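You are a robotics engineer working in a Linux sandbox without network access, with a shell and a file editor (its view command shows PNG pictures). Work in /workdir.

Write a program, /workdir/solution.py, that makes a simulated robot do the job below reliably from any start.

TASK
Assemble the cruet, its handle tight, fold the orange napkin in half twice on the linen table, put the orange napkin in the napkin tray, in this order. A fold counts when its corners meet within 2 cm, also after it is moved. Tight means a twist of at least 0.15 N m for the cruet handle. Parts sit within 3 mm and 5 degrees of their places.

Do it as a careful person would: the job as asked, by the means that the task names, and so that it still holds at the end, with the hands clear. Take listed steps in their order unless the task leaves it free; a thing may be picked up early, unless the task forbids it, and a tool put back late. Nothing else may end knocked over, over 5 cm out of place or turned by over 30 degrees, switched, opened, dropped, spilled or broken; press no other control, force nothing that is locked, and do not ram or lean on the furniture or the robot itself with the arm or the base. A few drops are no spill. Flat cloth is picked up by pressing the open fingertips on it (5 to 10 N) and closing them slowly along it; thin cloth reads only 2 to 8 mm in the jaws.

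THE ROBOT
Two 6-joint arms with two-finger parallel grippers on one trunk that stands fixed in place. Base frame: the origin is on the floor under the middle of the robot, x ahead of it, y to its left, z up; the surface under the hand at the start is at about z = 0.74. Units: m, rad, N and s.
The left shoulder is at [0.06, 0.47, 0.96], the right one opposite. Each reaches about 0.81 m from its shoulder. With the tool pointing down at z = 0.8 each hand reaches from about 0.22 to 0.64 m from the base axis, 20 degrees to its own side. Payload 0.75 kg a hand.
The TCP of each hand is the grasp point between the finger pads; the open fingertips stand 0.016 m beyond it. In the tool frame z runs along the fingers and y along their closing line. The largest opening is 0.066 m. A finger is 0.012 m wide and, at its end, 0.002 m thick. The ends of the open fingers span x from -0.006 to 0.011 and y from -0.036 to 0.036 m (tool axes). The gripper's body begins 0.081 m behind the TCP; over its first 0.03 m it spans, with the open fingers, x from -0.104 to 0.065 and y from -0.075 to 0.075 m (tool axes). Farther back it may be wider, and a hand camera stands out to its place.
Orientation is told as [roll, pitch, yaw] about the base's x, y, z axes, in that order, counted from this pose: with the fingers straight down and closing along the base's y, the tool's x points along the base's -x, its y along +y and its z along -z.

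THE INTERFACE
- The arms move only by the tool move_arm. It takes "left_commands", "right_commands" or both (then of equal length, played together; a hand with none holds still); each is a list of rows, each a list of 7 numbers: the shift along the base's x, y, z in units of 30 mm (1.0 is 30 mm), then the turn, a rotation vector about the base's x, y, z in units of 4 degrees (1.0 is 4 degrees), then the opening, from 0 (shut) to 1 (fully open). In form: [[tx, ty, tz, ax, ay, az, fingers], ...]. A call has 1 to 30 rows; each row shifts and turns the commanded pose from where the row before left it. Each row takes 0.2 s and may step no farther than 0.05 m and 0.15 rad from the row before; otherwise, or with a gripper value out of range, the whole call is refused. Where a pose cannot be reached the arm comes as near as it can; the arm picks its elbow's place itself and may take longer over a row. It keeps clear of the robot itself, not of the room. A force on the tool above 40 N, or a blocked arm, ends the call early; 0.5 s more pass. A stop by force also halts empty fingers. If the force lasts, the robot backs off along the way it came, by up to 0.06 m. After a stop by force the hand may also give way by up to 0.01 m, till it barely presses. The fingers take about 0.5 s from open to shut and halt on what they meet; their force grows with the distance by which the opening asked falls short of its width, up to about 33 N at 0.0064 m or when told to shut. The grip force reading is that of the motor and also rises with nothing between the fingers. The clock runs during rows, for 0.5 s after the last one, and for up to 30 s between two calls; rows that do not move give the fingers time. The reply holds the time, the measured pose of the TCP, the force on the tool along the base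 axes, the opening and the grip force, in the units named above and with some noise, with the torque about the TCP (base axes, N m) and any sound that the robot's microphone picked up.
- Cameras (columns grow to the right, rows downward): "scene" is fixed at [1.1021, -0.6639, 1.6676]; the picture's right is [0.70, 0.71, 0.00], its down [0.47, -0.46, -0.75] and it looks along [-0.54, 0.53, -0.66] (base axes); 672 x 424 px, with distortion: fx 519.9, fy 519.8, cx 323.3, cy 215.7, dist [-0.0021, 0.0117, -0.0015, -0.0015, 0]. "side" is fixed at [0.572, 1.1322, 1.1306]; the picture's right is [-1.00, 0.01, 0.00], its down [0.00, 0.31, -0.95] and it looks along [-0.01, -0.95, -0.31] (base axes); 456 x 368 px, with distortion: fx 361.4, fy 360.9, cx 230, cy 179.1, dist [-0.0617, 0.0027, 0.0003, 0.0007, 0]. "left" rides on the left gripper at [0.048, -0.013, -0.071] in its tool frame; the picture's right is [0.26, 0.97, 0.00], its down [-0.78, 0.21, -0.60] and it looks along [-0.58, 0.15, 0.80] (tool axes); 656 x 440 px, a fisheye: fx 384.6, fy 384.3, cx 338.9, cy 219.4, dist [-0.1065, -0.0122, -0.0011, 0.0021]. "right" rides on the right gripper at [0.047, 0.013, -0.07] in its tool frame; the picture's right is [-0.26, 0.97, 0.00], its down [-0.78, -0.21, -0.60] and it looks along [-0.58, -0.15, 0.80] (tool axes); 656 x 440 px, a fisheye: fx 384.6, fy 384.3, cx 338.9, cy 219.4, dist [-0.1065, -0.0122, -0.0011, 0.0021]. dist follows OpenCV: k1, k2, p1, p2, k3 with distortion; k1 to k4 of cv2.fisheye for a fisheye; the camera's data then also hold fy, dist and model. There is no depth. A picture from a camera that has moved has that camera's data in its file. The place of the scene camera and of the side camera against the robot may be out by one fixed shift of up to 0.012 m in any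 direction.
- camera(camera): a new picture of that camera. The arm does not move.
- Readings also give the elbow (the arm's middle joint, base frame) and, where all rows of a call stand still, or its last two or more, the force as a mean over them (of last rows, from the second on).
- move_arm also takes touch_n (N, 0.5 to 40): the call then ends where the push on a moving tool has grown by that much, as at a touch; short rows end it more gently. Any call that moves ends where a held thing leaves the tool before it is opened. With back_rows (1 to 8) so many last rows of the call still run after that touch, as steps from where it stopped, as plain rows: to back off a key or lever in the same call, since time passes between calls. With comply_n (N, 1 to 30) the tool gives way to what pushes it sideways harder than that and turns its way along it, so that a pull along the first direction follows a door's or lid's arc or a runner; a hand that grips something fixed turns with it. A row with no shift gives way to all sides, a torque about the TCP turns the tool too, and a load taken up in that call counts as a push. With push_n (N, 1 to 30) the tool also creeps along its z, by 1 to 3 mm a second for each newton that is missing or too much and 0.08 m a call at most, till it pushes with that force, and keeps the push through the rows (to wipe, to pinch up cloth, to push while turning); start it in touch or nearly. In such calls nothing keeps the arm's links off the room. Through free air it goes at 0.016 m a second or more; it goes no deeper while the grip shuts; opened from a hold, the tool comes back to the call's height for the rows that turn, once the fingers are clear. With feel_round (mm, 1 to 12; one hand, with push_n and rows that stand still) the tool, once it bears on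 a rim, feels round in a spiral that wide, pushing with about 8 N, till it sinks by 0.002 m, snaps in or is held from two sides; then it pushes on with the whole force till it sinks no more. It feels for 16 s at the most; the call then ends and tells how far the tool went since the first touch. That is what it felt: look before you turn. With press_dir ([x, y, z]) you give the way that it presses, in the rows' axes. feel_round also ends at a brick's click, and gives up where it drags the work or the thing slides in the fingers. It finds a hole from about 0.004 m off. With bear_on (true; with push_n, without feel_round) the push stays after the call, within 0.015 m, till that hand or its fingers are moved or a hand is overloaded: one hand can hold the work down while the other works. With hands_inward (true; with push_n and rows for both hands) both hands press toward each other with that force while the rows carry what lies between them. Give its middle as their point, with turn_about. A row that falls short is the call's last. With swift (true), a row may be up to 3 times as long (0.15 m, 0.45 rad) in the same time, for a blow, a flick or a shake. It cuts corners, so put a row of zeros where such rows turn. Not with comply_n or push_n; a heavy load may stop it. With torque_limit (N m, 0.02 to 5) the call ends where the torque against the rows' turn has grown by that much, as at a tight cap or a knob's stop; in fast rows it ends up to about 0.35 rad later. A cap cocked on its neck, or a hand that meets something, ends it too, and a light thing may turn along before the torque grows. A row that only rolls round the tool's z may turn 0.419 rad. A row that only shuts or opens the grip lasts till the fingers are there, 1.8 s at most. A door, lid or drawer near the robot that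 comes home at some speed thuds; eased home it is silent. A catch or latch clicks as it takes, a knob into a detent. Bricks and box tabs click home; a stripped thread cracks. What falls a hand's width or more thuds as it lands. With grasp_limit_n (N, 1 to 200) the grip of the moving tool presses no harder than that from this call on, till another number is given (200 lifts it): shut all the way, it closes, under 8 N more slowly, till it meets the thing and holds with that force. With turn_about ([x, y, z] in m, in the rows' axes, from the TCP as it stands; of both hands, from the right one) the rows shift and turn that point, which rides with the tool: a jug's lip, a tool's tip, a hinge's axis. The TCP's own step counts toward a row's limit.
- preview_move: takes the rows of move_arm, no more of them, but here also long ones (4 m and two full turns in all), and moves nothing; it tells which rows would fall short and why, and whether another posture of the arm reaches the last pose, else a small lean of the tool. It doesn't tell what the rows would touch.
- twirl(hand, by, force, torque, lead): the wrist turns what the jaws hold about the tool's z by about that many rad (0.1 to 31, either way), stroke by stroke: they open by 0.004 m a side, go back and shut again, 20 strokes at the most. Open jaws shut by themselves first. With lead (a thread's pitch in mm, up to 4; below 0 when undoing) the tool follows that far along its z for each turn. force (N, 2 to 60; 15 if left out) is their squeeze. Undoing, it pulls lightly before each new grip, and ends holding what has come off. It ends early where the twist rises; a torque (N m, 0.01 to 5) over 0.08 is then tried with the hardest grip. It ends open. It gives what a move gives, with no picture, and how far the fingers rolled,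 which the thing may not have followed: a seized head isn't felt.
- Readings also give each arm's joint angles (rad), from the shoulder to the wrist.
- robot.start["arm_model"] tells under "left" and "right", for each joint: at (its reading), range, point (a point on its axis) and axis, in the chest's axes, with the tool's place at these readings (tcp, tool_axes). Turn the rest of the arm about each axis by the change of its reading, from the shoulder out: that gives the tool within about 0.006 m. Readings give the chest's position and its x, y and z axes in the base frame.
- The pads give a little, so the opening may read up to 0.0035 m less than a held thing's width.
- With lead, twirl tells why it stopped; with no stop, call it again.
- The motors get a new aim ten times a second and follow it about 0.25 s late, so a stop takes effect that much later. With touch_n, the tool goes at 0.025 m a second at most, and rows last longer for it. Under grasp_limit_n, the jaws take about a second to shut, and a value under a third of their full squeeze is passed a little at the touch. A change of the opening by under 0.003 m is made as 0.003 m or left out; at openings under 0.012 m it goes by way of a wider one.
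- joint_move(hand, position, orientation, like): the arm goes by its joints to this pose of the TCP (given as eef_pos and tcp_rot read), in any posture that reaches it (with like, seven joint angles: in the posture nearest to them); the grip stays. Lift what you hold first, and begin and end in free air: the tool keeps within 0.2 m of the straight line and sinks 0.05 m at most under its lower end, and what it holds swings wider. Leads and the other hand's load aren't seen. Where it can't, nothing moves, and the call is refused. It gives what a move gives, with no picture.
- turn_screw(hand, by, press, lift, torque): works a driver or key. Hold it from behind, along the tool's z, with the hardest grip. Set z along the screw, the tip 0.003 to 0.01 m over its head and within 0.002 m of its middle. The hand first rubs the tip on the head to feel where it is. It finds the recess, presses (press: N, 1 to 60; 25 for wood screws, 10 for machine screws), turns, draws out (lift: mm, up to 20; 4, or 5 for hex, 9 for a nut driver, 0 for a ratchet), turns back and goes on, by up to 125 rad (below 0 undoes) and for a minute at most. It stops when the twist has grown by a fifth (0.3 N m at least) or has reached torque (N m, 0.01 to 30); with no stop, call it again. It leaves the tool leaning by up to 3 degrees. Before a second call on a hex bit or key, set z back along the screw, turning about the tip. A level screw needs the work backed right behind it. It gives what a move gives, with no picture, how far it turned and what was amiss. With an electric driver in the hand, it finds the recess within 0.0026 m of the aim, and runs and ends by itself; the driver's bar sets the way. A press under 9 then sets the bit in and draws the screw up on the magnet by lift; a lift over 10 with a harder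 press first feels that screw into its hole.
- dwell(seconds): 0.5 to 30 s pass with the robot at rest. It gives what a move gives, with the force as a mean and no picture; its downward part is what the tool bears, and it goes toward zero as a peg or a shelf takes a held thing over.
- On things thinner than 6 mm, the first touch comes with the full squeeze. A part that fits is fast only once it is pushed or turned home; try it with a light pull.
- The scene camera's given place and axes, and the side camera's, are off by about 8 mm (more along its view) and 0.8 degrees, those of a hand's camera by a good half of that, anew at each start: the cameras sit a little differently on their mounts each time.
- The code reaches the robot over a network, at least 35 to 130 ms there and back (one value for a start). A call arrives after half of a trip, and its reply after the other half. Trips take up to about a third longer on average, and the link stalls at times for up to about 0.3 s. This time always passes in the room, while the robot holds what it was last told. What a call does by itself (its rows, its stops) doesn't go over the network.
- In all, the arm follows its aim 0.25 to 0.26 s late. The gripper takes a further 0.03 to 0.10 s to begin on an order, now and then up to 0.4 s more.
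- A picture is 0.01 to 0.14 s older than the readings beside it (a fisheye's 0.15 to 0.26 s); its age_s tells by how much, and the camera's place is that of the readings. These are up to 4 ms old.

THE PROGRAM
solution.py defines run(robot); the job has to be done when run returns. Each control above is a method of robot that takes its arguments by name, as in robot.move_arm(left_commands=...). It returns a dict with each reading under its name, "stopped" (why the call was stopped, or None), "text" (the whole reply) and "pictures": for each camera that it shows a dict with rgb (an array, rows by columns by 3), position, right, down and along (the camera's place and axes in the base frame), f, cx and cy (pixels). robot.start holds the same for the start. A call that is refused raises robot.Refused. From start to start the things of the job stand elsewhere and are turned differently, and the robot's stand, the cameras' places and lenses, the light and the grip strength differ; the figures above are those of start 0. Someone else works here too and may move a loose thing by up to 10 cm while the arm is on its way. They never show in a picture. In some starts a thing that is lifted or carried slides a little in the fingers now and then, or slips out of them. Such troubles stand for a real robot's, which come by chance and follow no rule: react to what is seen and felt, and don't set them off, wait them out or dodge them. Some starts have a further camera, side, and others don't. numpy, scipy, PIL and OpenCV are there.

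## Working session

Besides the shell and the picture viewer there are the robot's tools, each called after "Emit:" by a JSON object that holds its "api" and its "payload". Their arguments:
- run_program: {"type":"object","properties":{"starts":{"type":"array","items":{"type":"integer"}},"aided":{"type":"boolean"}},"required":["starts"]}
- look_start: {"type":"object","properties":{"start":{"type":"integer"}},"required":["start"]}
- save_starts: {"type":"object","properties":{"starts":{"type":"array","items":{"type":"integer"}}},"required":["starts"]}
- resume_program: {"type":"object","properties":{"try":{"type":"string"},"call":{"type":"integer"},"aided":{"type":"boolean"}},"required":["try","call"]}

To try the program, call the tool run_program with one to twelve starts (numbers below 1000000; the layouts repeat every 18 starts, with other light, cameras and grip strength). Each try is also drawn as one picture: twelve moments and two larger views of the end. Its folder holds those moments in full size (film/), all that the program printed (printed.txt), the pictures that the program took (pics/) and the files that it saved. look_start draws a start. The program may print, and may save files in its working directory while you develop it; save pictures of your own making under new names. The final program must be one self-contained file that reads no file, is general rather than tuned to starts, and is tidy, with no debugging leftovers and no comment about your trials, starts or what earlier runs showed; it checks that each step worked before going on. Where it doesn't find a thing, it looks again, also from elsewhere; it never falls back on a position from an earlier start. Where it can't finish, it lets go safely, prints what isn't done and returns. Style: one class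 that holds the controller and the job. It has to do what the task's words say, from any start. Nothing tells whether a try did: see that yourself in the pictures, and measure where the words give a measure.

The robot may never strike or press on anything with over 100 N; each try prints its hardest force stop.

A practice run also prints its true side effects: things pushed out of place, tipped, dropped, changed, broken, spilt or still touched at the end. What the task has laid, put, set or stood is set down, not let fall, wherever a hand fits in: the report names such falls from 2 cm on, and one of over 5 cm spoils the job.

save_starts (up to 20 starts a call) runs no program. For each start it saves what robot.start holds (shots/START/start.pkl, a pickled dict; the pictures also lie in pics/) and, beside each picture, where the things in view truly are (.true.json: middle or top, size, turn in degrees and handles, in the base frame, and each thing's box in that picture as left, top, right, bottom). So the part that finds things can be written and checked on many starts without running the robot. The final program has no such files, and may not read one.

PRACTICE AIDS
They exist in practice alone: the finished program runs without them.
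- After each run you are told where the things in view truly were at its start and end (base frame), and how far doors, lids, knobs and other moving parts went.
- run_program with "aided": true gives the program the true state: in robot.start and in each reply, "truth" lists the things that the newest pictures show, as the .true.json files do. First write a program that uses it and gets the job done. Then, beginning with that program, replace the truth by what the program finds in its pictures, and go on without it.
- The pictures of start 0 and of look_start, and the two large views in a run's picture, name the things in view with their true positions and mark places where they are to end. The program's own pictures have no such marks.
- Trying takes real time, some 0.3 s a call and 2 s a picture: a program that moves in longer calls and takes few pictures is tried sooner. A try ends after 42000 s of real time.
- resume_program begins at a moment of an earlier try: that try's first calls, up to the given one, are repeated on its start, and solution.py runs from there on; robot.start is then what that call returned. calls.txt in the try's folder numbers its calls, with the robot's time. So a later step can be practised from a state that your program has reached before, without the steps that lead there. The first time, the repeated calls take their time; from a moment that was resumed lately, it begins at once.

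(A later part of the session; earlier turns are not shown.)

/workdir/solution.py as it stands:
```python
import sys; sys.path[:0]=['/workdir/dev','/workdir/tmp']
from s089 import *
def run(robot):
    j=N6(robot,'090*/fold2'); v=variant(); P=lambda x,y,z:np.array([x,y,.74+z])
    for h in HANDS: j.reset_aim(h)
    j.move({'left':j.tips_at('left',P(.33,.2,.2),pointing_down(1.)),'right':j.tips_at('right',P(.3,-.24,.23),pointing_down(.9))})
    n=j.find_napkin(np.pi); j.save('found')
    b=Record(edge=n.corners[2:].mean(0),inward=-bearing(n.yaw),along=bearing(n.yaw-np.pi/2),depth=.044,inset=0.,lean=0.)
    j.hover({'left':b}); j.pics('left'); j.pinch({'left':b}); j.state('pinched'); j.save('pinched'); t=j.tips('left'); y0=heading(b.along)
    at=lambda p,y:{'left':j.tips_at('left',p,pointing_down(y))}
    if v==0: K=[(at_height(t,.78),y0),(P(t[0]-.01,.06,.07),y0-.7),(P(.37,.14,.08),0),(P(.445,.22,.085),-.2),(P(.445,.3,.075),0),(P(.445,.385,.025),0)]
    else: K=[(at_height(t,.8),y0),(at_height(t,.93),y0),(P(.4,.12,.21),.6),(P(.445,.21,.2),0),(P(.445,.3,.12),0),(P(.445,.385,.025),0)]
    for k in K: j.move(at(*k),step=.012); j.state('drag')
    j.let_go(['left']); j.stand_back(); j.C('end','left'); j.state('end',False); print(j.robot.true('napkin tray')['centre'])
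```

View /workdir/tmp/m.png

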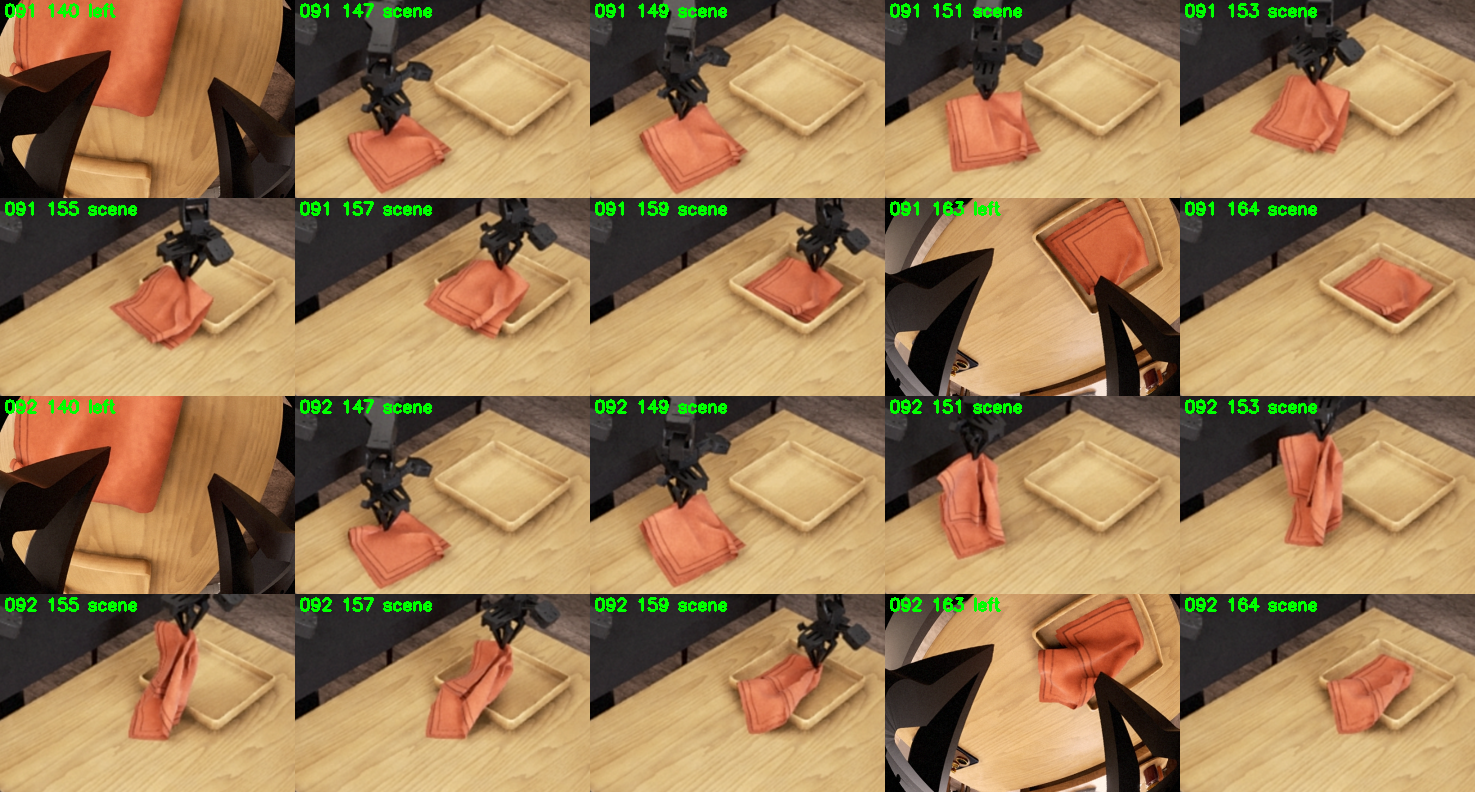

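```bash
cd /workdir
cp solution.py tmp/s091.py; wc -l src/*.py; cat src/10_head.py src/20_geom.py
```

```text
  111 src/10_head.py
  348 src/20_geom.py
  276 src/30_control.py
  129 src/40_see.py
   50 src/45_survey.py
  199 src/50_cruet.py
   28 src/60_napkin_see.py
  154 src/70_napkin.py
 1295 total
"""Assemble the cruet, fold the orange napkin twice and lay it in the napkin tray."""
import re
from types import SimpleNamespace as Record

import cv2
import numpy as np
from scipy.optimize import least_squares
from scipy.spatial.transform import Rotation

HANDS = ("left", "right")
UP = np.array([0.0, 0.0, 1.0])
UPRIGHT = np.eye(3)
FINGERS_DOWN = np.diag([-1.0, 1.0, -1.0])
JOINTS = [0, 1, 3, 4, 5, 6]           # the readings that belong to real joints
OPENING = 0.066
TIP = 0.016                           # fingertips beyond the TCP
TIPS = np.array([0.0033, 0, TIP])     # their middle, in the tool frame
TABLE_Z = 0.74
TRAY_Z = TABLE_Z + 0.004              # floor of the cruet tray
CLOTH_Z = TABLE_Z + 0.001
SIDE = {"left": 1, "right": -1}

# A joint rests off its aim by its sag and its friction; both grow with gravity's lever (m).
SAG = np.array([0.0, 0.026, 0.018, 0.063, 0.040, 0.0])
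FRICTION = np.array([0.0045, 0.001, 0.0, 0.0033, 0.0024, 0.0057])
FRICTION_BY_LEVER = np.array([0.0, 0.0154, 0.028, 0.058, 0.018, 0.0])

# How far an arm may be from its model (joints, shift, base tilt, turn of its camera), and the scene camera.
ARM_DOUBT = np.r_[np.radians([1.2, 0.5, 0.5, 3, 3, 3]), [0.004] * 3, np.radians([0.3, 0.3, 0.4, 0.4, 0.4])]
SCENE_DOUBT = np.r_[[0.01] * 3, [0.012] * 3]

# How far a thing's place (3) and turn (3) may be from where it is expected.
ROUGH = [0.02, 0.02, 0.01, 0.06, 0.06, 0.2]
STANDING = [0.01, 0.01, 0.0015, 0.002, 0.002, 0.1]
GRIPPED = [0.005, 0.001, 0.005, 0.004, 0.04, 0.001]

# Merits of a match between a shape and a picture.
LIKELY, SURE = 0.45, 0.6
NO_MATCH = Record(merit=0.0)

# Straight edges of a finger's silhouette and two convex blocks that cover it:
# tool frame, y counted outward from the pad.
FINGER_EDGES = np.array([[(15.48, 17.39, -20), (8.2, 1.69, 16)],
                         [(7.5, 0.07, 15.86), (-1, 0.07, 15.86)],
                         [(-1.62, 0.07, 15.86), (-15.74, 3.94, -25)]]) / 1000
FINGER_BLOCKS = np.array([
    [(8.5, 0, 16), (-2, 0, 16), (8.5, 2, 16), (-2, 2, 16),
     (20, 5, -42), (20, 28, -42), (-22, 5, -42), (-22, 28, -42)],
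    [(-22, 5, -42), (-22, 30, -42), (28, 6, -45), (28, 32, -45),
     (28, 7, -64), (28, 32, -64), (-32, 8, -70), (-32, 45, -70)]]) / 1000


def turned_shape(solids, circles, rims=()):
    """A thing made of upright tubes (x, y, inner r, outer r, z0, z1) with circular edges (x, y, r, z)."""
    return Record(solids=np.array(solids) / 1000, circles=np.array([*rims, *circles]) / 1000, rims=len(rims))


def pot_shape(r):
    return turned_shape([(0, 0, 0, r, 0, 46), (0, 0, 0, 0.8 * r, 52, 58)],
                        [(0, 0, 0.8 * r, 58), (0, 0, 0.8 * r, 52), (0, 0, r, 46), (0, 0, r, 1.3)])


# grip_z: height of the fingertips on the part; seat: its place on the stand (m).
PARTS = {
    "column": Record(shape=turned_shape([(0, 0, 0, 10.3, 0, 55)], [(0, 0, 10.3, 55), (0, 0, 3.1, 55), (0, 0, 10.3, 0)]),
                     radius=0.0103, height=0.055, grip_z=0.02, seat=np.array([0, 0, 0.012]), colour="brown"),
    "handle": Record(shape=turned_shape([(0, 0, 0, 12.5, 20, 35.7), (0, 0, 0, 11, 0, 10.5), (0, 0, 0, 9, 36, 39)],
                                        [(0, 0, 12.5, 35.7), (0, 0, 12.5, 20), (0, 0, 11, 10.5), (0, 0, 11, 0)]),
                     radius=0.0125, height=0.041, grip_z=0.007, seat=np.array([0, 0, 0.067]), colour="gold"),
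    "mustard": Record(shape=pot_shape(23.9), radius=0.024, height=0.062, grip_z=0.02,
                      seat=np.array([-0.0333, -0.0333, 0.012]), colour="gold"),
    "oregano": Record(shape=pot_shape(18.4), radius=0.0185, height=0.062, grip_z=0.02,
                      seat=np.array([-0.0333, 0.0333, 0.012]), colour="green"),
    "pepper": Record(shape=pot_shape(20.9), radius=0.021, height=0.062, grip_z=0.02,
                     seat=np.array([0.0333, 0.0333, 0.012]), colour="black"),
    "salt": Record(shape=pot_shape(16), radius=0.016, height=0.062, grip_z=0.02,
                   seat=np.array([0.0333, -0.0333, 0.012]), colour="white"),
}
POTS = ("mustard", "oregano", "pepper", "salt")
RINGS = [(*PARTS[name].seat[:2] * 1000, PARTS[name].radius * 1000 + 4) for name in POTS]
RING_Z = 0.024
ROD_Z = 0.078
THREAD_Z = 0.070
CLEAR_Z = TRAY_Z + ROD_Z + 0.013      # above all of the cruet but its fitted handle
STAND_RADIUS = 0.0764
STROKE = 4.4                          # of the wrist when it screws the handle on
TIGHT = 0.25                          # twist to reach, with a margin for the noise of its reading
STAND = turned_shape(
    [(0, 0, 0, 76.4, 9, 12), (0, 0, 0, 2.8, 12, 76)] + [(x, y, r - 3.5, r, 12, 24) for x, y, r in RINGS],
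    [(0, 0, 76.4, 12.3)] + [(x, y, r - inset, z) for x, y, r in RINGS for inset, z in ((3.5, 24), (0, 12.3), (3.5, 12))],
    [(x, y, r, 24) for x, y, r in RINGS])
PINCH = 0.058                         # opening of the fingers that take up cloth
RELEASE = 0.04                        # height at which a pinched hem has room to spring open
FOLD_YAW = 0.85                       # the way in which both folds are laid, ahead and toward the tray
RIM, RIM_Z = 0.23, TABLE_Z + 0.03     # the napkin tray's rim

# For each fold: the way from the hem that is taken into the cloth, how deep and how far from its ends the
# fingers take it, how far the hands lean apart, and where the hem's middle is laid.
FOLDS = (Record(facing=0.0, depth=0.038, inset=0.014, lean=0.0, middle=(0.39, -0.085), spring=0.046, skim=0.005),
         Record(facing=FOLD_YAW - np.pi / 2, depth=0.049, inset=0.017, lean=0.4, middle=(0.33, -0.1), spring=0.06, skim=0.009))

# Paths of the fingertips (ahead, height): from the line on which a hanging cloth is to land, and from the tray's middle.
LAYING = ((0.0, 0.35), (0.03, 0.28), (0.07, 0.245), (0.16, 0.16), (0.125, 0.13))
DRAGGING = ((-0.19, 0.03), (-0.12, 0.085), (-0.03, 0.075), (0.065, 0.025))
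BRASS = np.array([0.3, 0.7, -0.8])    # colour weights under which a ring's rim stands out


class Unfinished(Exception):
    """A step that could not be done."""


def turn(vector):
    return cv2.Rodrigues(np.asarray(vector, float))[0]


def turn_vector(matrix):
    return Rotation.from_matrix(matrix).as_rotvec()


def norm(vector):
    return np.linalg.norm(vector, axis=-1)


def unit(vector):
    return vector / (norm(vector)[..., None] + 1e-12)


def at_height(point, z):
    return np.array([point[0], point[1], z])


def heading(vector):
    return np.arctan2(vector[1], vector[0])


def bearing(yaw):
    return np.array([np.cos(yaw), np.sin(yaw), 0.0])


def pointing_down(yaw, lean=0.0):
    """Tool axes with the camera facing along yaw and the fingers leaning that way."""
    return turn(UP * yaw) @ turn([0, -lean, 0]) @ FINGERS_DOWN


def viewpoint(target, height, yaw, back):
    """A tool pose at a height over the table from which the hand's camera sees a target."""
    return at_height(target - back * bearing(yaw), TABLE_Z + height), pointing_down(yaw)


def forward(chain, angles):
    """TCP, tool axes, joint axes and joint points at these joint angles."""
    spin, shift, axes, points = np.eye(3), np.zeros(3), [], []
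    for axis, point, angle in zip(chain.axes, chain.points, angles - chain.rest):
        axes.append(spin @ axis)
        points.append(spin @ point + shift)
        step = turn(axis * angle)
        shift, spin = shift + spin @ (point - step @ point), spin @ step
    return spin @ chain.tcp + shift, spin @ chain.tool, np.array(axes), np.array(points)


def overreach(chain, pose, stretch):
    """By how much a pose takes the wrist beyond a share of the arm's length."""
    shoulder, elbow, wrist = chain.points[[1, 2, 4]]
    way = pose[0] + pose[1] @ chain.tool.T @ (wrist - chain.tcp) - shoulder
    return unit(way) * max(0.0, norm(way) - stretch * (norm(elbow - shoulder) + norm(wrist - elbow)))


def inverse(chain, pose, angles):
    """The joint angles near the given ones that bring the tool to a pose, or as near as the arm reaches."""
    pose = pose[0] - overreach(chain, pose, 0.993), pose[1]
    for _ in range(30):
        tcp, tool, axes, points = forward(chain, angles)
        error = np.r_[pose[0] - tcp, turn_vector(pose[1] @ tool.T)]
        if np.abs(error).max() < 1e-6:
            break
        slope = np.c_[np.cross(axes, tcp - points), axes].T
        angles = angles + np.clip(np.linalg.solve(slope.T @ slope + 1e-5 * np.eye(6), slope.T @ error), -0.2, 0.2)
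    return angles


def with_errors(chain, errors):
    """A chain with offsets of its six joints, a shift of its tool at rest and a tilt of its base."""
    bent = Record(**{**vars(chain), "rest": chain.rest - errors[:6]})
    tilt = turn([*errors[9:11], 0])
    shift = chain.tcp + errors[6:9] - tilt @ forward(bent, chain.rest)[0]
    return Record(rest=bent.rest, points=chain.points @ tilt.T + shift, axes=chain.axes @ tilt.T,
                  tcp=tilt @ chain.tcp + shift, tool=tilt @ chain.tool)


def joint_lead(chain, angles, senses):
    """How far each joint's aim has to lie beyond an angle that it approaches in the given sense."""
    tcp, tool, axes, points = forward(chain, angles)

    def lever(mass):
        return (np.cross(mass - points, -UP) * axes).sum(1)

    load = (lever(tcp + tool @ [0.005, 0, -0.107]) + lever(points[4]) * [0, 0.33, 0.33, 0, 0, 0]
            + lever(points[2]) * [0, 1.24, 0, 0, 0, 0])
    return senses * (FRICTION + FRICTION_BY_LEVER * np.abs(load)) - SAG * load


def between(start, end, count):
    """Evenly spaced poses from just after start up to end."""
    spin = turn_vector(end[1] @ start[1].T)
    return [(start[0] + (end[0] - start[0]) * t, turn(spin * t) @ start[1]) for t in np.arange(1, count + 1) / count]


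def project(view, points):
    """Pixels of points in space."""
    x, y, z = np.moveaxis((np.asarray(points) - view.place) @ view.axes, -1, 0)
    k = view.dist
    if view.fisheye:
        r = np.hypot(x, y) + 1e-12
        angle = np.minimum(np.arctan2(r, z), 1.4)
        gain = angle * np.polyval([k[3], k[2], k[1], k[0], 1], angle ** 2) / r
        return np.stack([x * gain, y * gain], -1) * view.focal + view.centre
    x, y = x / np.maximum(z, 1e-3), y / np.maximum(z, 1e-3)
    r2 = np.minimum(x * x + y * y, 2.0)
    gain = np.polyval([k[4], k[1], k[0], 1], r2)
    return np.stack([x * gain + 2 * k[2] * x * y + k[3] * (r2 + 2 * x * x),
                     y * gain + 2 * k[3] * x * y + k[2] * (r2 + 2 * y * y)], -1) * view.focal + view.centre


def sample(image, pixels):
    """Image values at pixels; zero outside."""
    grid = np.clip(pixels, -9, 9999).astype(np.float32).reshape(-1, pixels.shape[-2], 2)
    return cv2.remap(image, grid, None, cv2.INTER_LINEAR).reshape(pixels.shape[:-1] + image.shape[2:])


def level_grid(centre, half, step):
    """Points of a level square, rows along x and columns along y."""
    ticks = np.arange(-half, half + step / 2, step)
    return np.stack(np.meshgrid(ticks, ticks, [0.0], indexing="ij"), -1)[:, :, 0] + centre


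def unhidden(points, eye, solids):
    """Which points an eye above them sees past upright tubes."""
    slope = (eye - points)[:, :2] / np.maximum((eye - points)[:, 2:], 1e-4)
    seen = np.ones(len(points), bool)
    for x, y, inner, outer, z0, z1 in solids:
        low, high = np.maximum(z0 - points[:, 2], 0), z1 - points[:, 2]
        entry = points[:, :2] + slope * low[:, None] - (x, y)
        run = slope * (high - low)[:, None]
        nearest = norm(entry + run * np.clip(-(entry * run).sum(1) / (norm(run) ** 2 + 1e-14), 0, 1)[:, None])
        farthest = np.maximum(norm(entry), norm(entry + run))
        seen &= ~((high > low + 1e-4) & (nearest < outer - 1e-4) & (farthest > inner + 1e-4))
    return seen


def outline(shape, eye):
    """Points, tangents and rim flags of the edges that a shape shows to an eye, all in the shape's frame."""
    rows = []
    for index, (x, y, r, z) in enumerate(shape.circles):
        a = np.linspace(0, 2 * np.pi, int(np.clip(r * 3500, 24, 100)), endpoint=False)
        rows.append(np.c_[x + r * np.cos(a), y + r * np.sin(a), z + 0 * a,
                          -np.sin(a), np.cos(a), 0 * a, 0 * a + (index < shape.rims)])
    for x, y, _, r, z0, z1 in shape.solids:
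        toward = eye[:2] - (x, y)
        for side in (-1, 1):
            a = np.arctan2(toward[1], toward[0]) + side * np.arccos(min(1.0, r / (norm(toward) + 1e-9)))
            heights = np.arange(z0 + 0.002, z1 - 0.001, 0.002) if norm(toward) > 1.3 * r else []
            rows += [[(x + r * np.cos(a), y + r * np.sin(a), z, 0, 0, 1, 0)] for z in heights]
    rows = np.vstack(rows)
    rows = rows[unhidden(rows[:, :3], eye, shape.solids)]
    return rows[:, :3], rows[:, 3:6], rows[:, 6] > 0


def edge_normals(view, points, tangents):
    pixels = project(view, points)
    along = unit(project(view, points + 1e-4 * unit(tangents)) - pixels)
    return pixels, np.stack([-along[..., 1], along[..., 0]], -1)


def find_edges(image, pixels, normals, reach, weights=None):
    """Offset along each normal to the best edge within reach, and its strength.

    Where a row of weights isn't zero, only a fall of that mix of colours counts as an edge."""
    steps = np.arange(-reach - 1, reach + 1.01, 0.5)
    profile = sample(image, pixels[:, None] + normals[:, None] * steps[:, None])
    change = profile[:, 2:] - profile[:, :-2]
    strength = norm(change)
    if weights is not None:
        fall = np.maximum(-(change * weights[:, None]).sum(2), 0)
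        strength = np.where(weights.any(1)[:, None], fall, strength)
    before, here, after = strength[:, :-2], strength[:, 1:-1], strength[:, 2:]
    merit = (here >= after) * (here > before) * np.sqrt(here) * np.exp(-0.5 * (steps[2:-2] / (0.8 * reach)) ** 2)
    best = np.arange(len(pixels)), merit.argmax(1)
    fine = 0.25 * (before[best] - after[best]) / (before[best] - 2 * here[best] + after[best] - 1e-6)
    return steps[2:-2][best[1]] + np.clip(fine, -0.5, 0.5), here[best] * (merit[best] > 0)


def fit_shape(view, shape, pose, spread, slack, others=(), prior=None):
    """Lay a shape's edges on the picture's, which lie within slack (m) of them.

    spread: how far its place (3) and turn (3) may be from the prior."""
    place, axes = pose
    prior = prior or pose
    stiffness = np.diag(1 / np.square(spread))
    support, count = 0.0, 0
    scale = view.focal[0] / norm(place + axes @ shape.circles[0, [0, 1, 3]] - view.place)
    grain = max(1.0, 0.0004 * scale)
    for reach in np.round(np.geomspace(max(4.0, slack * scale / grain), 2.0, 5)):
        local, tangents, rim = outline(shape, (view.place - place) @ axes)
        points = place + local @ axes.T
        pixels, normals = edge_normals(view, points, tangents @ axes.T)
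        seen = (sample(view.free, pixels) > 0.99) & unhidden(points, view.place, others)
        count = seen.sum()
        if count < 15:
            return Record(place=place, axes=axes, support=0.0, count=count)
        local, pixels, normals = local[seen], pixels[seen], normals[seen]
        offsets, strength = find_edges(view.image, pixels, normals * grain, reach, rim[seen, None] * BRASS)
        targets, normals = pixels + normals * grain * offsets[:, None], normals / grain
        trust = np.clip((strength - 4) / 8, 0, 1) * np.where(rim[seen], max(1.0, reach / 2), 1.0)
        for _ in range(3):
            arms = local @ axes.T
            pixels = project(view, place + arms)
            miss = ((pixels - targets) * normals).sum(1)
            slope = np.stack([((project(view, place + arms + 1e-5 * e) - pixels) * normals).sum(1) / 1e-5
                              for e in np.eye(3)], 1)
            slope = np.c_[slope, np.cross(arms, slope)]
            weight = trust / (1 + (4 * miss / reach) ** 2) / (0.5 * reach) ** 2
            drift = np.r_[place - prior[0], turn_vector(axes @ prior[1].T)]
            step = -np.linalg.solve(slope.T @ (slope * weight[:, None]) + stiffness,
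                                    slope.T @ (weight * miss) + stiffness @ drift)
            place, axes = place + step[:3], turn(step[3:]) @ axes
        support = float(np.mean((np.abs(miss) < 1.2) * np.minimum(trust, 1)))
    return Record(place=place, axes=axes, support=support, count=count)


def circle_score(view, grid, radius, width):
    """How well a circle about each point of a level grid lies on edges of the picture."""
    step = grid[1, 0, 0] - grid[0, 0, 0]
    pixels = project(view, grid)
    flat = cv2.GaussianBlur(sample(view.image, pixels), (0, 0), 0.7)
    gx, gy = np.gradient(flat, axis=(0, 1))
    field = ((gx + 1j * gy) ** 2).sum(2)
    field *= cv2.erode(sample(view.free, pixels), np.ones((3, 3))) / (np.abs(field) + 60)
    spots = level_grid(np.zeros(3), step * np.ceil((radius + 3 * width) / step), step) @ [1, 1j, 0]
    band = np.exp(-0.5 * ((np.abs(spots) - radius) / width) ** 2)
    kernel = band / band.sum() * np.exp(2j * np.angle(spots))
    return sum(cv2.filter2D(np.ascontiguousarray(part(field)), -1, np.ascontiguousarray(part(kernel)),
                            borderType=cv2.BORDER_CONSTANT) for part in (np.real, np.imag))


def peaks(score, count):
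    """Indices of the highest local maxima of a map."""
    rows, columns = np.nonzero((score >= cv2.dilate(score, np.ones((7, 7)))) & (score > 0))
    order = np.argsort(-score[rows, columns])[:count]
    return list(zip(rows[order], columns[order]))


def coloured(rgb, colour):
    """Which pixels are of the named colour."""
    hsv = cv2.cvtColor(rgb.reshape(1, -1, 3).astype(np.float32) / 255, cv2.COLOR_RGB2HSV).reshape(rgb.shape)
    hue, saturation, value = np.moveaxis(hsv, -1, 0)
    hue = (hue + 60) % 360 - 60
    return {"gold": (hue > 25) & (hue < 65) & (saturation > 0.35),
            "green": (hue > 70) & (hue < 180) & (saturation > 0.25),
            "brown": (hue > -25) & (hue < 36) & (saturation > 0.15) & (value < 0.85),
            "black": value < 0.4,
            "chrome": saturation * value < 0.25,
            "white": (saturation < 0.35) & (value > 0.35)}[colour]


def cloth_votes(view, grid):
    """For each point of a grid: 1 where the view shows orange cloth, -1 where it shows wood, else 0."""
    pixels = project(view, grid)
    rgb = sample(cv2.GaussianBlur(view.rgb, (0, 0), 0.8), pixels)
    hue, saturation, value = np.moveaxis(cv2.cvtColor(rgb / 255, cv2.COLOR_RGB2HSV), -1, 0)
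    hue = (hue + 60) % 360 - 60
    exposure = rgb[..., 0] / max(222.0, np.percentile(view.rgb[..., 0], 99.5))
    limit = np.interp(exposure, [0.3, 0.55, 0.9, 0.96, 1.0], [20, 22.5, 27, 29.5, 35])
    cloth = (hue > 3) & (hue < limit) & (saturation > 0.42) & (value > 0.2)
    wood = (hue >= limit) & (hue < 70) & (value > 0.2)
    return (cloth.astype(np.float32) - wood) * (sample(view.free, pixels) > 0.99)


def largest_patch(mask):
    """The largest connected patch of a mask, with its holes filled."""
    mask = cv2.morphologyEx(mask.astype(np.uint8), cv2.MORPH_CLOSE, np.ones((3, 3)))
    mask = cv2.morphologyEx(mask, cv2.MORPH_OPEN, np.ones((3, 3)))
    contours = cv2.findContours(mask, cv2.RETR_EXTERNAL, cv2.CHAIN_APPROX_NONE)[0]
    patch = np.zeros_like(mask)
    if contours:
        cv2.drawContours(patch, [max(contours, key=cv2.contourArea)], 0, 1, -1)
    return patch


def cloth_corner(view, near, inward, radius):
    """The cloth's corner within radius of near, where two edges leave in about the two inward directions, or None."""
    grid = level_grid(near, radius + 0.06, 0.001)
    patch = largest_patch(cloth_votes(view, grid) > 0)
    open_view = cv2.erode(sample(view.free, project(view, grid)), np.ones((7, 7)), borderValue=0) > 0.99
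    rim = grid[(cv2.morphologyEx(patch, cv2.MORPH_GRADIENT, np.ones((3, 3))) > 0) & open_view][:, :2]
    close = rim[norm(rim - near[:2]) < radius]
    if len(close) < 20:
        return None
    ways = np.array(inward)[:, :2]
    corner = close[(close @ ways.sum(0)).argmin()]
    for band in (0.35, 0.15, 0.1):
        normals, levels = [], []
        for index, way in enumerate(ways):
            along, across = (rim - corner) @ way, (rim - corner) @ [-way[1], way[0]]
            edge = rim[(along > 0.004) & (along < 0.06) & (np.abs(across) < 0.002 + band * along)]
            if len(edge) < 12:
                return None
            if np.ptp(edge @ way) > 0.025:
                line = np.linalg.svd(edge - edge.mean(0), full_matrices=False)[2][0]
                ways[index] = line * np.sign(line @ way)
            normals.append(np.array([-way[1], way[0]]))
            levels.append(normals[-1] @ edge.mean(0))
        if abs(ways[0] @ ways[1]) > 0.5:
            return None
        corner = np.linalg.solve(normals, levels)
    return at_height(corner, near[2])


def inward_ways(corners, index):
    return unit(corners[[index - 1, (index + 1) % 4]] - corners[index])


def cloth_outline(views, facing):
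    """The cloth's points, area, turn and corners (near left, near right, far right, far left), or None."""
    grid = level_grid(np.array([0.5, 0.05, CLOTH_Z]), 0.45, 0.002)
    votes = sum(cloth_votes(view, grid) / norm(grid - view.place) ** 3 for view in views)
    points = grid[largest_patch(votes > 0) > 0]
    if len(points) < 2000:
        return None
    yaw = nearest_quarter(np.radians(cv2.minAreaRect(np.float32(points[:, :2] * 1000))[2]), facing)
    diagonals = np.array([[-1, 1, 0], [-1, -1, 0], [1, -1, 0], [1, 1, 0]]) @ turn(UP * yaw).T
    return Record(points=points, area=len(points) * 0.002 ** 2, yaw=yaw, corners=points[(points @ diagonals.T).argmax(0)],
                  size=np.ptp(points @ turn(UP * yaw), axis=0)[:2])


def nearest_quarter(yaw, facing):
    """Of a square's four directions, the one nearest to facing."""
    return facing + (yaw - facing + np.pi / 4) % (np.pi / 2) - np.pi / 4


def square_rim(views, near):
    """The middle and turn of the napkin tray's rim, found by its four sides within 0.17 m of near, or None."""
    step, best = 0.002, NO_MATCH
    half = round(RIM / 2 / step)
    for yaw in np.radians(np.arange(45, 135, 2)):
        grid = level_grid(np.zeros(3), RIM / 2 + 0.17, step) @ turn(UP * yaw).T + near
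        pixels = [project(view, grid) for view in views]
        lights = [np.log(sample(view.image, at).sum(-1) + 30) for view, at in zip(views, pixels)]
        shown = [sample(view.free, at) > 0.99 for view, at in zip(views, pixels)]
        sides = []
        for axis, window in enumerate(((2 * half - 20, 3), (3, 2 * half - 20))):
            edges = sum(np.minimum(np.abs(np.gradient(light, axis=axis)) / 0.04, 1) * seen
                        for light, seen in zip(lights, shown)) / np.maximum(sum(shown), 1)
            sides += [np.roll(cv2.blur(edges, window), shift, axis) for shift in (-half, half)]
        merits = (np.prod(sides, 0).clip(0) ** 0.25)[half:-half, half:-half]
        if merits.max() > best.merit:
            best = Record(merit=merits.max(), yaw=yaw, middle=grid[half:-half, half:-half].reshape(-1, 3)[merits.argmax()])
    return best if best.merit > 0.3 else None
```

```bash
cd /workdir; cat src/30_control.py
```

```text
class Job:
    """The controller of both arms and the steps of the job."""

    def __init__(self, robot):
        self.robot = robot
        self.reading = robot.start
        self.arms = {hand: self.arm_record(hand) for hand in HANDS}
        self.stand = None             # pose of the cruet stand
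        self.places = {}              # foot of each part where it was last seen
        self.handled = set()          # the parts that have been in the hand
        self.seated = set()           # the parts that are on the stand
        self.sightings = []           # views with the pixels of landmarks in them
        self.marks = {}               # where each landmark lies
        self.scene_error = np.zeros(6)
        self.held = None              # pose of the part in the right hand, in the tool frame

    # ---- Arms ----

    def arm_record(self, hand):
        start = self.robot.start
        model, chest = start["arm_model"][hand], np.array(start["chest position"])
        chain = Record(rest=np.array(model["at"])[JOINTS], points=np.array(model["point"])[JOINTS] + chest,
                       axes=unit(np.array(model["axis"])[JOINTS]), tcp=np.array(model["tcp"]) + chest,
                       tool=turn(turn_vector(np.array(model["tool_axes"]).T)))
        arm = Record(read=chain, true=chain, skew=np.zeros(3), senses=np.zeros(6), aim=self.read_pose(hand),
                     opening=OPENING, ranges=np.array(model["range"])[JOINTS])
        picture = start["pictures"][hand]
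        tcp, tool = arm.aim
        arm.mount = (tool.T @ (picture["position"] - tcp), tool.T @ self.camera_axes(picture))
        return arm

    def read_pose(self, hand):
        return (np.array(self.reading[hand + "_eef_pos"]),
                Rotation.from_euler("xyz", self.reading[hand + "_tcp_rot"]).as_matrix() @ FINGERS_DOWN)

    def angles(self, hand):
        return inverse(self.arms[hand].read, self.read_pose(hand), np.array(self.reading[hand + "_joint angles"])[JOINTS])

    def pose(self, hand):
        """Where the tool truly is."""
        return forward(self.arms[hand].true, self.angles(hand))[:2]

    def tips(self, hand):
        place, tool = self.pose(hand)
        return place + tool @ TIPS

    def reaches(self, hand, pose):
        arm = self.arms[hand]
        if overreach(arm.true, pose, 0.98).any():
            return False
        angles = inverse(arm.true, pose, self.angles(hand))
        return np.minimum(angles - arm.ranges[:, 0], arm.ranges[:, 1] - angles).min() > 0.025

    def tips_at(self, hand, place, tool, axis=None):
        """The pose with the fingertips at a place; to reach it the tool leans about an axis, or its closing line."""
        axis = tool[:, 1] if axis is None else axis
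        tools = [turn(lean * axis) @ tool for lean in sorted(np.arange(-35, 36) * 0.04, key=abs)]
        poses = [(place - leaning @ TIPS, leaning) for leaning in tools if leaning[2, 2] < -0.7]
        return next((pose for pose in poses if self.reaches(hand, pose)),
                    min(poses, key=lambda pose: norm(overreach(self.arms[hand].true, pose, 0.9))))

    def width(self, hand):
        return self.reading[hand + "_grip_width"]

    def upward_force(self, hand):
        return self.reading.get(hand + "_mean force", self.reading[hand + "_wrist_force"])[2]

    def send(self, aims, **options):
        """Play commanded poses, one a row, in as many calls as it takes; returns why it stopped early, if it did."""
        for first in range(0, max(map(len, aims.values())), 30):
            stopped = self.play({hand: poses[first:first + 30] for hand, poses in aims.items()}, **options)
            if stopped:
                return stopped
        return None

    def play(self, aims, openings=(), **options):
        """One call of move_arm, keeping track of the pose and the opening that each hand is left aiming at."""
        passed = {hand: [self.arms[hand].aim] for hand in aims}
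        for hand, poses in aims.items():
            arm, rows = self.arms[hand], []
            for row, (place, tool) in enumerate(poses):
                arm.opening = openings[row] if row < len(openings) else arm.opening
                shift, spin = place - arm.aim[0], turn_vector(tool @ arm.aim[1].T)
                shift, spin = shift / max(1, norm(shift) / 0.049), spin / max(1, norm(spin) / 0.148)
                rows.append([*map(float, shift / 0.03), *map(float, spin / np.radians(4)), float(arm.opening / OPENING)])
                arm.aim = arm.aim[0] + shift, turn(spin) @ arm.aim[1]
                passed[hand].append(arm.aim)
            options[hand + "_commands"] = rows
        self.reading = self.robot.move_arm(**options)
        stopped = self.reading["stopped"] or "".join(self.reading["text"].partition("out of reach")[1:]).split("\n")[0]
        for hand in aims if stopped else ():
            arm, (place, tool) = self.arms[hand], self.read_pose(hand)
            if "row's line" in stopped or not self.reading["stopped"]:
                row = int(re.search(r"rows? (\d+)", stopped)[1])
                start, end = passed[hand][row - 1:row + 1]
                way = unit(end[0] - start[0]) * (norm(end[0] - start[0]) > 1e-6)
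                arm.aim = end[0] + way * ((place - end[0]) @ way), end[1]
            else:
                arm.aim = place, tool
        return stopped

    def follow(self, paths, rest=1, **options):
        """Lead the hands through true poses, one a row, with their joints' sag and friction made up for."""
        aims = {}
        for hand, path in paths.items():
            arm, angles, aims[hand] = self.arms[hand], self.angles(hand), []
            for pose in path:
                wanted = inverse(arm.true, pose, angles)
                arm.senses = np.clip(arm.senses + (wanted - angles) / 0.001, -1, 1)
                angles = wanted
                aims[hand].append(forward(arm.read, angles + joint_lead(arm.read, angles, arm.senses))[:2])
            aims[hand] += aims[hand][-1:] * rest
        return self.send(aims, **options)

    def move(self, *goals, step=0.025, **options):
        """Move in straight lines through goals, each a dict of a true pose for every hand that takes part."""
        paths = {hand: [self.pose(hand)] for hand in goals[0]}
        for goal in goals:
            count = max(max(norm(goal[hand][0] - path[-1][0]) / step,
                            norm(turn_vector(goal[hand][1] @ path[-1][1].T)) / 0.11) for hand, path in paths.items())
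            for hand, path in paths.items():
                path += between(path[-1], goal[hand], int(count) + 1)
        return self.follow({hand: path[1:] for hand, path in paths.items()}, **options)

    def settle(self, hand, pose, point, within=0.0006):
        """Come down on a pose in the same way again and again, aiming off by the last miss of a point of the tool."""
        arm, (place, axes) = self.arms[hand], pose
        angles = inverse(arm.true, pose, self.angles(hand))
        arm.senses = np.where(inverse(arm.true, (place - 0.01 * UP, axes), angles) < angles, -1.0, 1.0)
        for attempt in range(8):
            angles = inverse(arm.true, (place, axes), angles)
            back = angles + joint_lead(arm.read, angles, -arm.senses) - 0.006 * arm.senses
            ahead = angles + joint_lead(arm.read, angles, arm.senses)
            self.send({hand: [forward(arm.read, back + (ahead - back) * t)[:2] for t in (0, 0, 0.6, 0.85, 1, 1)]})
            tcp, tool = self.pose(hand)
            miss = pose[0] - tcp + (pose[1] - tool) @ point
            if norm(miss * [1, 1, 0.3]) < within + 0.00005 * attempt:
                break
            place = place + miss / min(attempt + 1.3, 3)

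    def lower(self, hand, depth, step=0.002, **options):
        """Shift the aim truly straight down, so that the joints keep their lead."""
        arm = self.arms[hand]
        aim = inverse(arm.read, arm.aim, self.angles(hand))
        tcp, tool = forward(arm.true, aim)[:2]
        path = between((tcp, tool), (tcp - depth * UP, tool), min(int(abs(depth) / step) + 1, 29))
        return self.send({hand: [forward(arm.read, inverse(arm.true, pose, aim))[:2] for pose in path + path[-1:]]},
                         **options)

    def roll(self, hand, angle, step, **options):
        """Turn the wrist alone, clockwise as the tool sees it."""
        place, tool = self.arms[hand].aim
        turns = np.linspace(0, angle, int(abs(angle) / step) + 2)[1:]
        return self.send({hand: [(place, tool @ turn(UP * a)) for a in turns]}, **options)

    def relax(self, hand):
        """Take the lead for friction out of the aim, so that the arm stays put when shaken."""
        arm, angles = self.arms[hand], self.angles(hand)
        arm.senses = np.zeros(6)
        self.send({hand: [forward(arm.read, angles + joint_lead(arm.read, angles, arm.senses))[:2]]})

    def stay(self, hands, rows, **options):
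        return self.send({hand: [self.arms[hand].aim] * rows for hand in hands}, **options)

    def set_opening(self, hands, opening, rows=3, **options):
        for hand in hands:
            self.arms[hand].opening = min(opening, OPENING)
        return self.stay(hands, rows, **options)

    def reset_aim(self, hand):
        """In free air, give the arm an absolute aim, so that the commanded pose is known exactly."""
        place, tool = self.read_pose(hand)
        place = place + 0.01 * UP
        try:
            self.reading = self.robot.joint_move(hand=hand, position=place.tolist(),
                                                 orientation=list(self.reading[hand + "_tcp_rot"]),
                                                 like=list(self.reading[hand + "_joint angles"]))
        except self.robot.Refused:
            return
        self.arms[hand].aim = place, tool

    # ---- Cameras ----

    @staticmethod
    def camera_axes(picture):
        return turn(turn_vector(np.array([picture["right"], picture["down"], picture["along"]]).T))

    def look(self, camera):
        """A new picture with its camera's true pose and a mask of the pixels that show the room."""
        picture = self.robot.camera(camera=camera)["pictures"][camera]
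        rgb = np.asarray(picture["rgb"], np.float32)
        view = Record(camera=camera, rgb=rgb, image=cv2.GaussianBlur(255 * (rgb / 255) ** 0.75, (0, 0), 0.7),
                      focal=np.array([picture["f"], picture.get("fy", picture["f"])]),
                      centre=np.array([picture["cx"], picture["cy"]]), dist=np.array(picture.get("dist", [0.0] * 5)),
                      fisheye=picture.get("model") == "fisheye",
                      given=(np.array(picture["position"]), self.camera_axes(picture)))
        free = np.zeros(rgb.shape[:2], np.float32)
        free[1:-1, 1:-1] = 1
        if camera in HANDS:
            view.angles = self.angles(camera)
            view.place, view.axes = self.arms[camera].mount
            for side in (-1, 1):
                for block in (FINGER_BLOCKS + [0, self.width(camera) / 2, 0]) * [1, side, 1]:
                    cloud = np.linspace(block[:, None], block[None], 6).reshape(-1, 3)
                    cv2.fillConvexPoly(free, cv2.convexHull(project(view, cloud).astype(np.int32)), 0)
        view.free = cv2.erode(free, np.ones((7, 7)))
        return self.located(view)

    def located(self, view):
        """The view with its camera's pose as the calibration now has it."""
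        if view.camera in HANDS:
            arm = self.arms[view.camera]
            tcp, tool = forward(arm.true, view.angles)[:2]
            skewed = tool @ turn(arm.skew)
            view.place, view.axes = tcp + TIP * tool[:, 2] + skewed @ (arm.mount[0] - TIP * UP), skewed @ arm.mount[1]
        else:
            view.place, view.axes = view.given[0] + self.scene_error[:3], turn(self.scene_error[3:]) @ view.given[1]
        return view

    def calibrate_camera(self, hand):
        """Find the hand camera's place on the tool from the dark fingers' edges; returns the share that fits."""
        arm, view = self.arms[hand], self.look(hand)
        view.place, view.axes = arm.mount
        points, tangents = [], []
        for side in (-1, 1):
            for start, end in (FINGER_EDGES + [0, self.width(hand) / 2, 0]) * [1, side, 1]:
                points.append(np.linspace(start, end, 22)[1:-1])
                tangents.append(np.tile((end - start) * side, (20, 1)))
        points, tangents = np.vstack(points), np.vstack(tangents)
        normals = edge_normals(view, points, tangents)[1]
        ticks = np.arange(-0.016, 0.0161, 0.001)
        shifts = np.stack(np.meshgrid(ticks, ticks[4:-4], ticks), -1).reshape(-1, 1, 3)
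        pixels = project(view, points[::3] - shifts)
        light = np.log(cv2.GaussianBlur(view.rgb.max(2), (0, 0), 1.5) + 20)
        contrast = sample(light, pixels + 4 * normals[::3]) - sample(light, pixels - 4 * normals[::3])
        shift = shifts[np.clip(contrast, -0.8, 0.8).sum(1).argmax(), 0]
        for reach in (6, 3, 2):
            pixels, normals = edge_normals(view, points - shift, tangents)
            offsets, strength = find_edges(view.image, pixels, normals, reach, np.full((len(pixels), 3), -0.5))
            targets, good = pixels + normals * offsets[:, None], strength > 10
            fit = least_squares(lambda s: ((project(view, points - s) - targets) * normals).sum(1) * good, shift,
                                loss="soft_l1", f_scale=0.4, x_scale=0.001)
            shift = fit.x
        share = np.mean(good & (np.abs(fit.fun) < 1.2))
        if share > 0.6:
            arm.mount = arm.mount[0] + shift, arm.mount[1]
        return share

    def note_marks(self, view, marks):
        """Keep the pixels at which a view shows landmarks."""
        if marks:
            self.marks.update(marks)
            self.sightings.append((view, list(marks), project(view, list(marks.values()))))

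    def calibrate_arms(self):
        """Fit the arms' and cameras' errors to all landmarks seen; returns the share of sightings that agree."""
        doubt, names = np.r_[ARM_DOUBT, ARM_DOUBT, SCENE_DOUBT], list(self.marks)

        def misses(values):
            *arm_errors, self.scene_error = np.split(values[:len(doubt)] * doubt, [len(ARM_DOUBT), -6])
            for arm, errors in zip(self.arms.values(), arm_errors):
                arm.true, arm.skew = with_errors(arm.read, errors), errors[-3:]
            for name, place in zip(names, values[len(doubt):].reshape(-1, 2) / 100):
                self.marks[name] = at_height(place, self.marks[name][2])
            return np.concatenate([(project(self.located(view), [self.marks[name] for name in seen]) - pixels).ravel()
                                   for view, seen, pixels in self.sightings])

        def costs(values, scale):
            miss = misses(values)
            return np.r_[2 * np.sign(miss) * scale * np.sqrt(np.log1p((miss / scale) ** 2)), values[:len(doubt)]]

        values = np.r_[np.zeros(len(doubt)), np.ravel([self.marks[name][:2] for name in names]) * 100]
        for scale in (20.0, 1.5):
            values = least_squares(costs, values, args=(scale,), max_nfev=25).x
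        return np.mean(np.abs(misses(values)) < 2)
```

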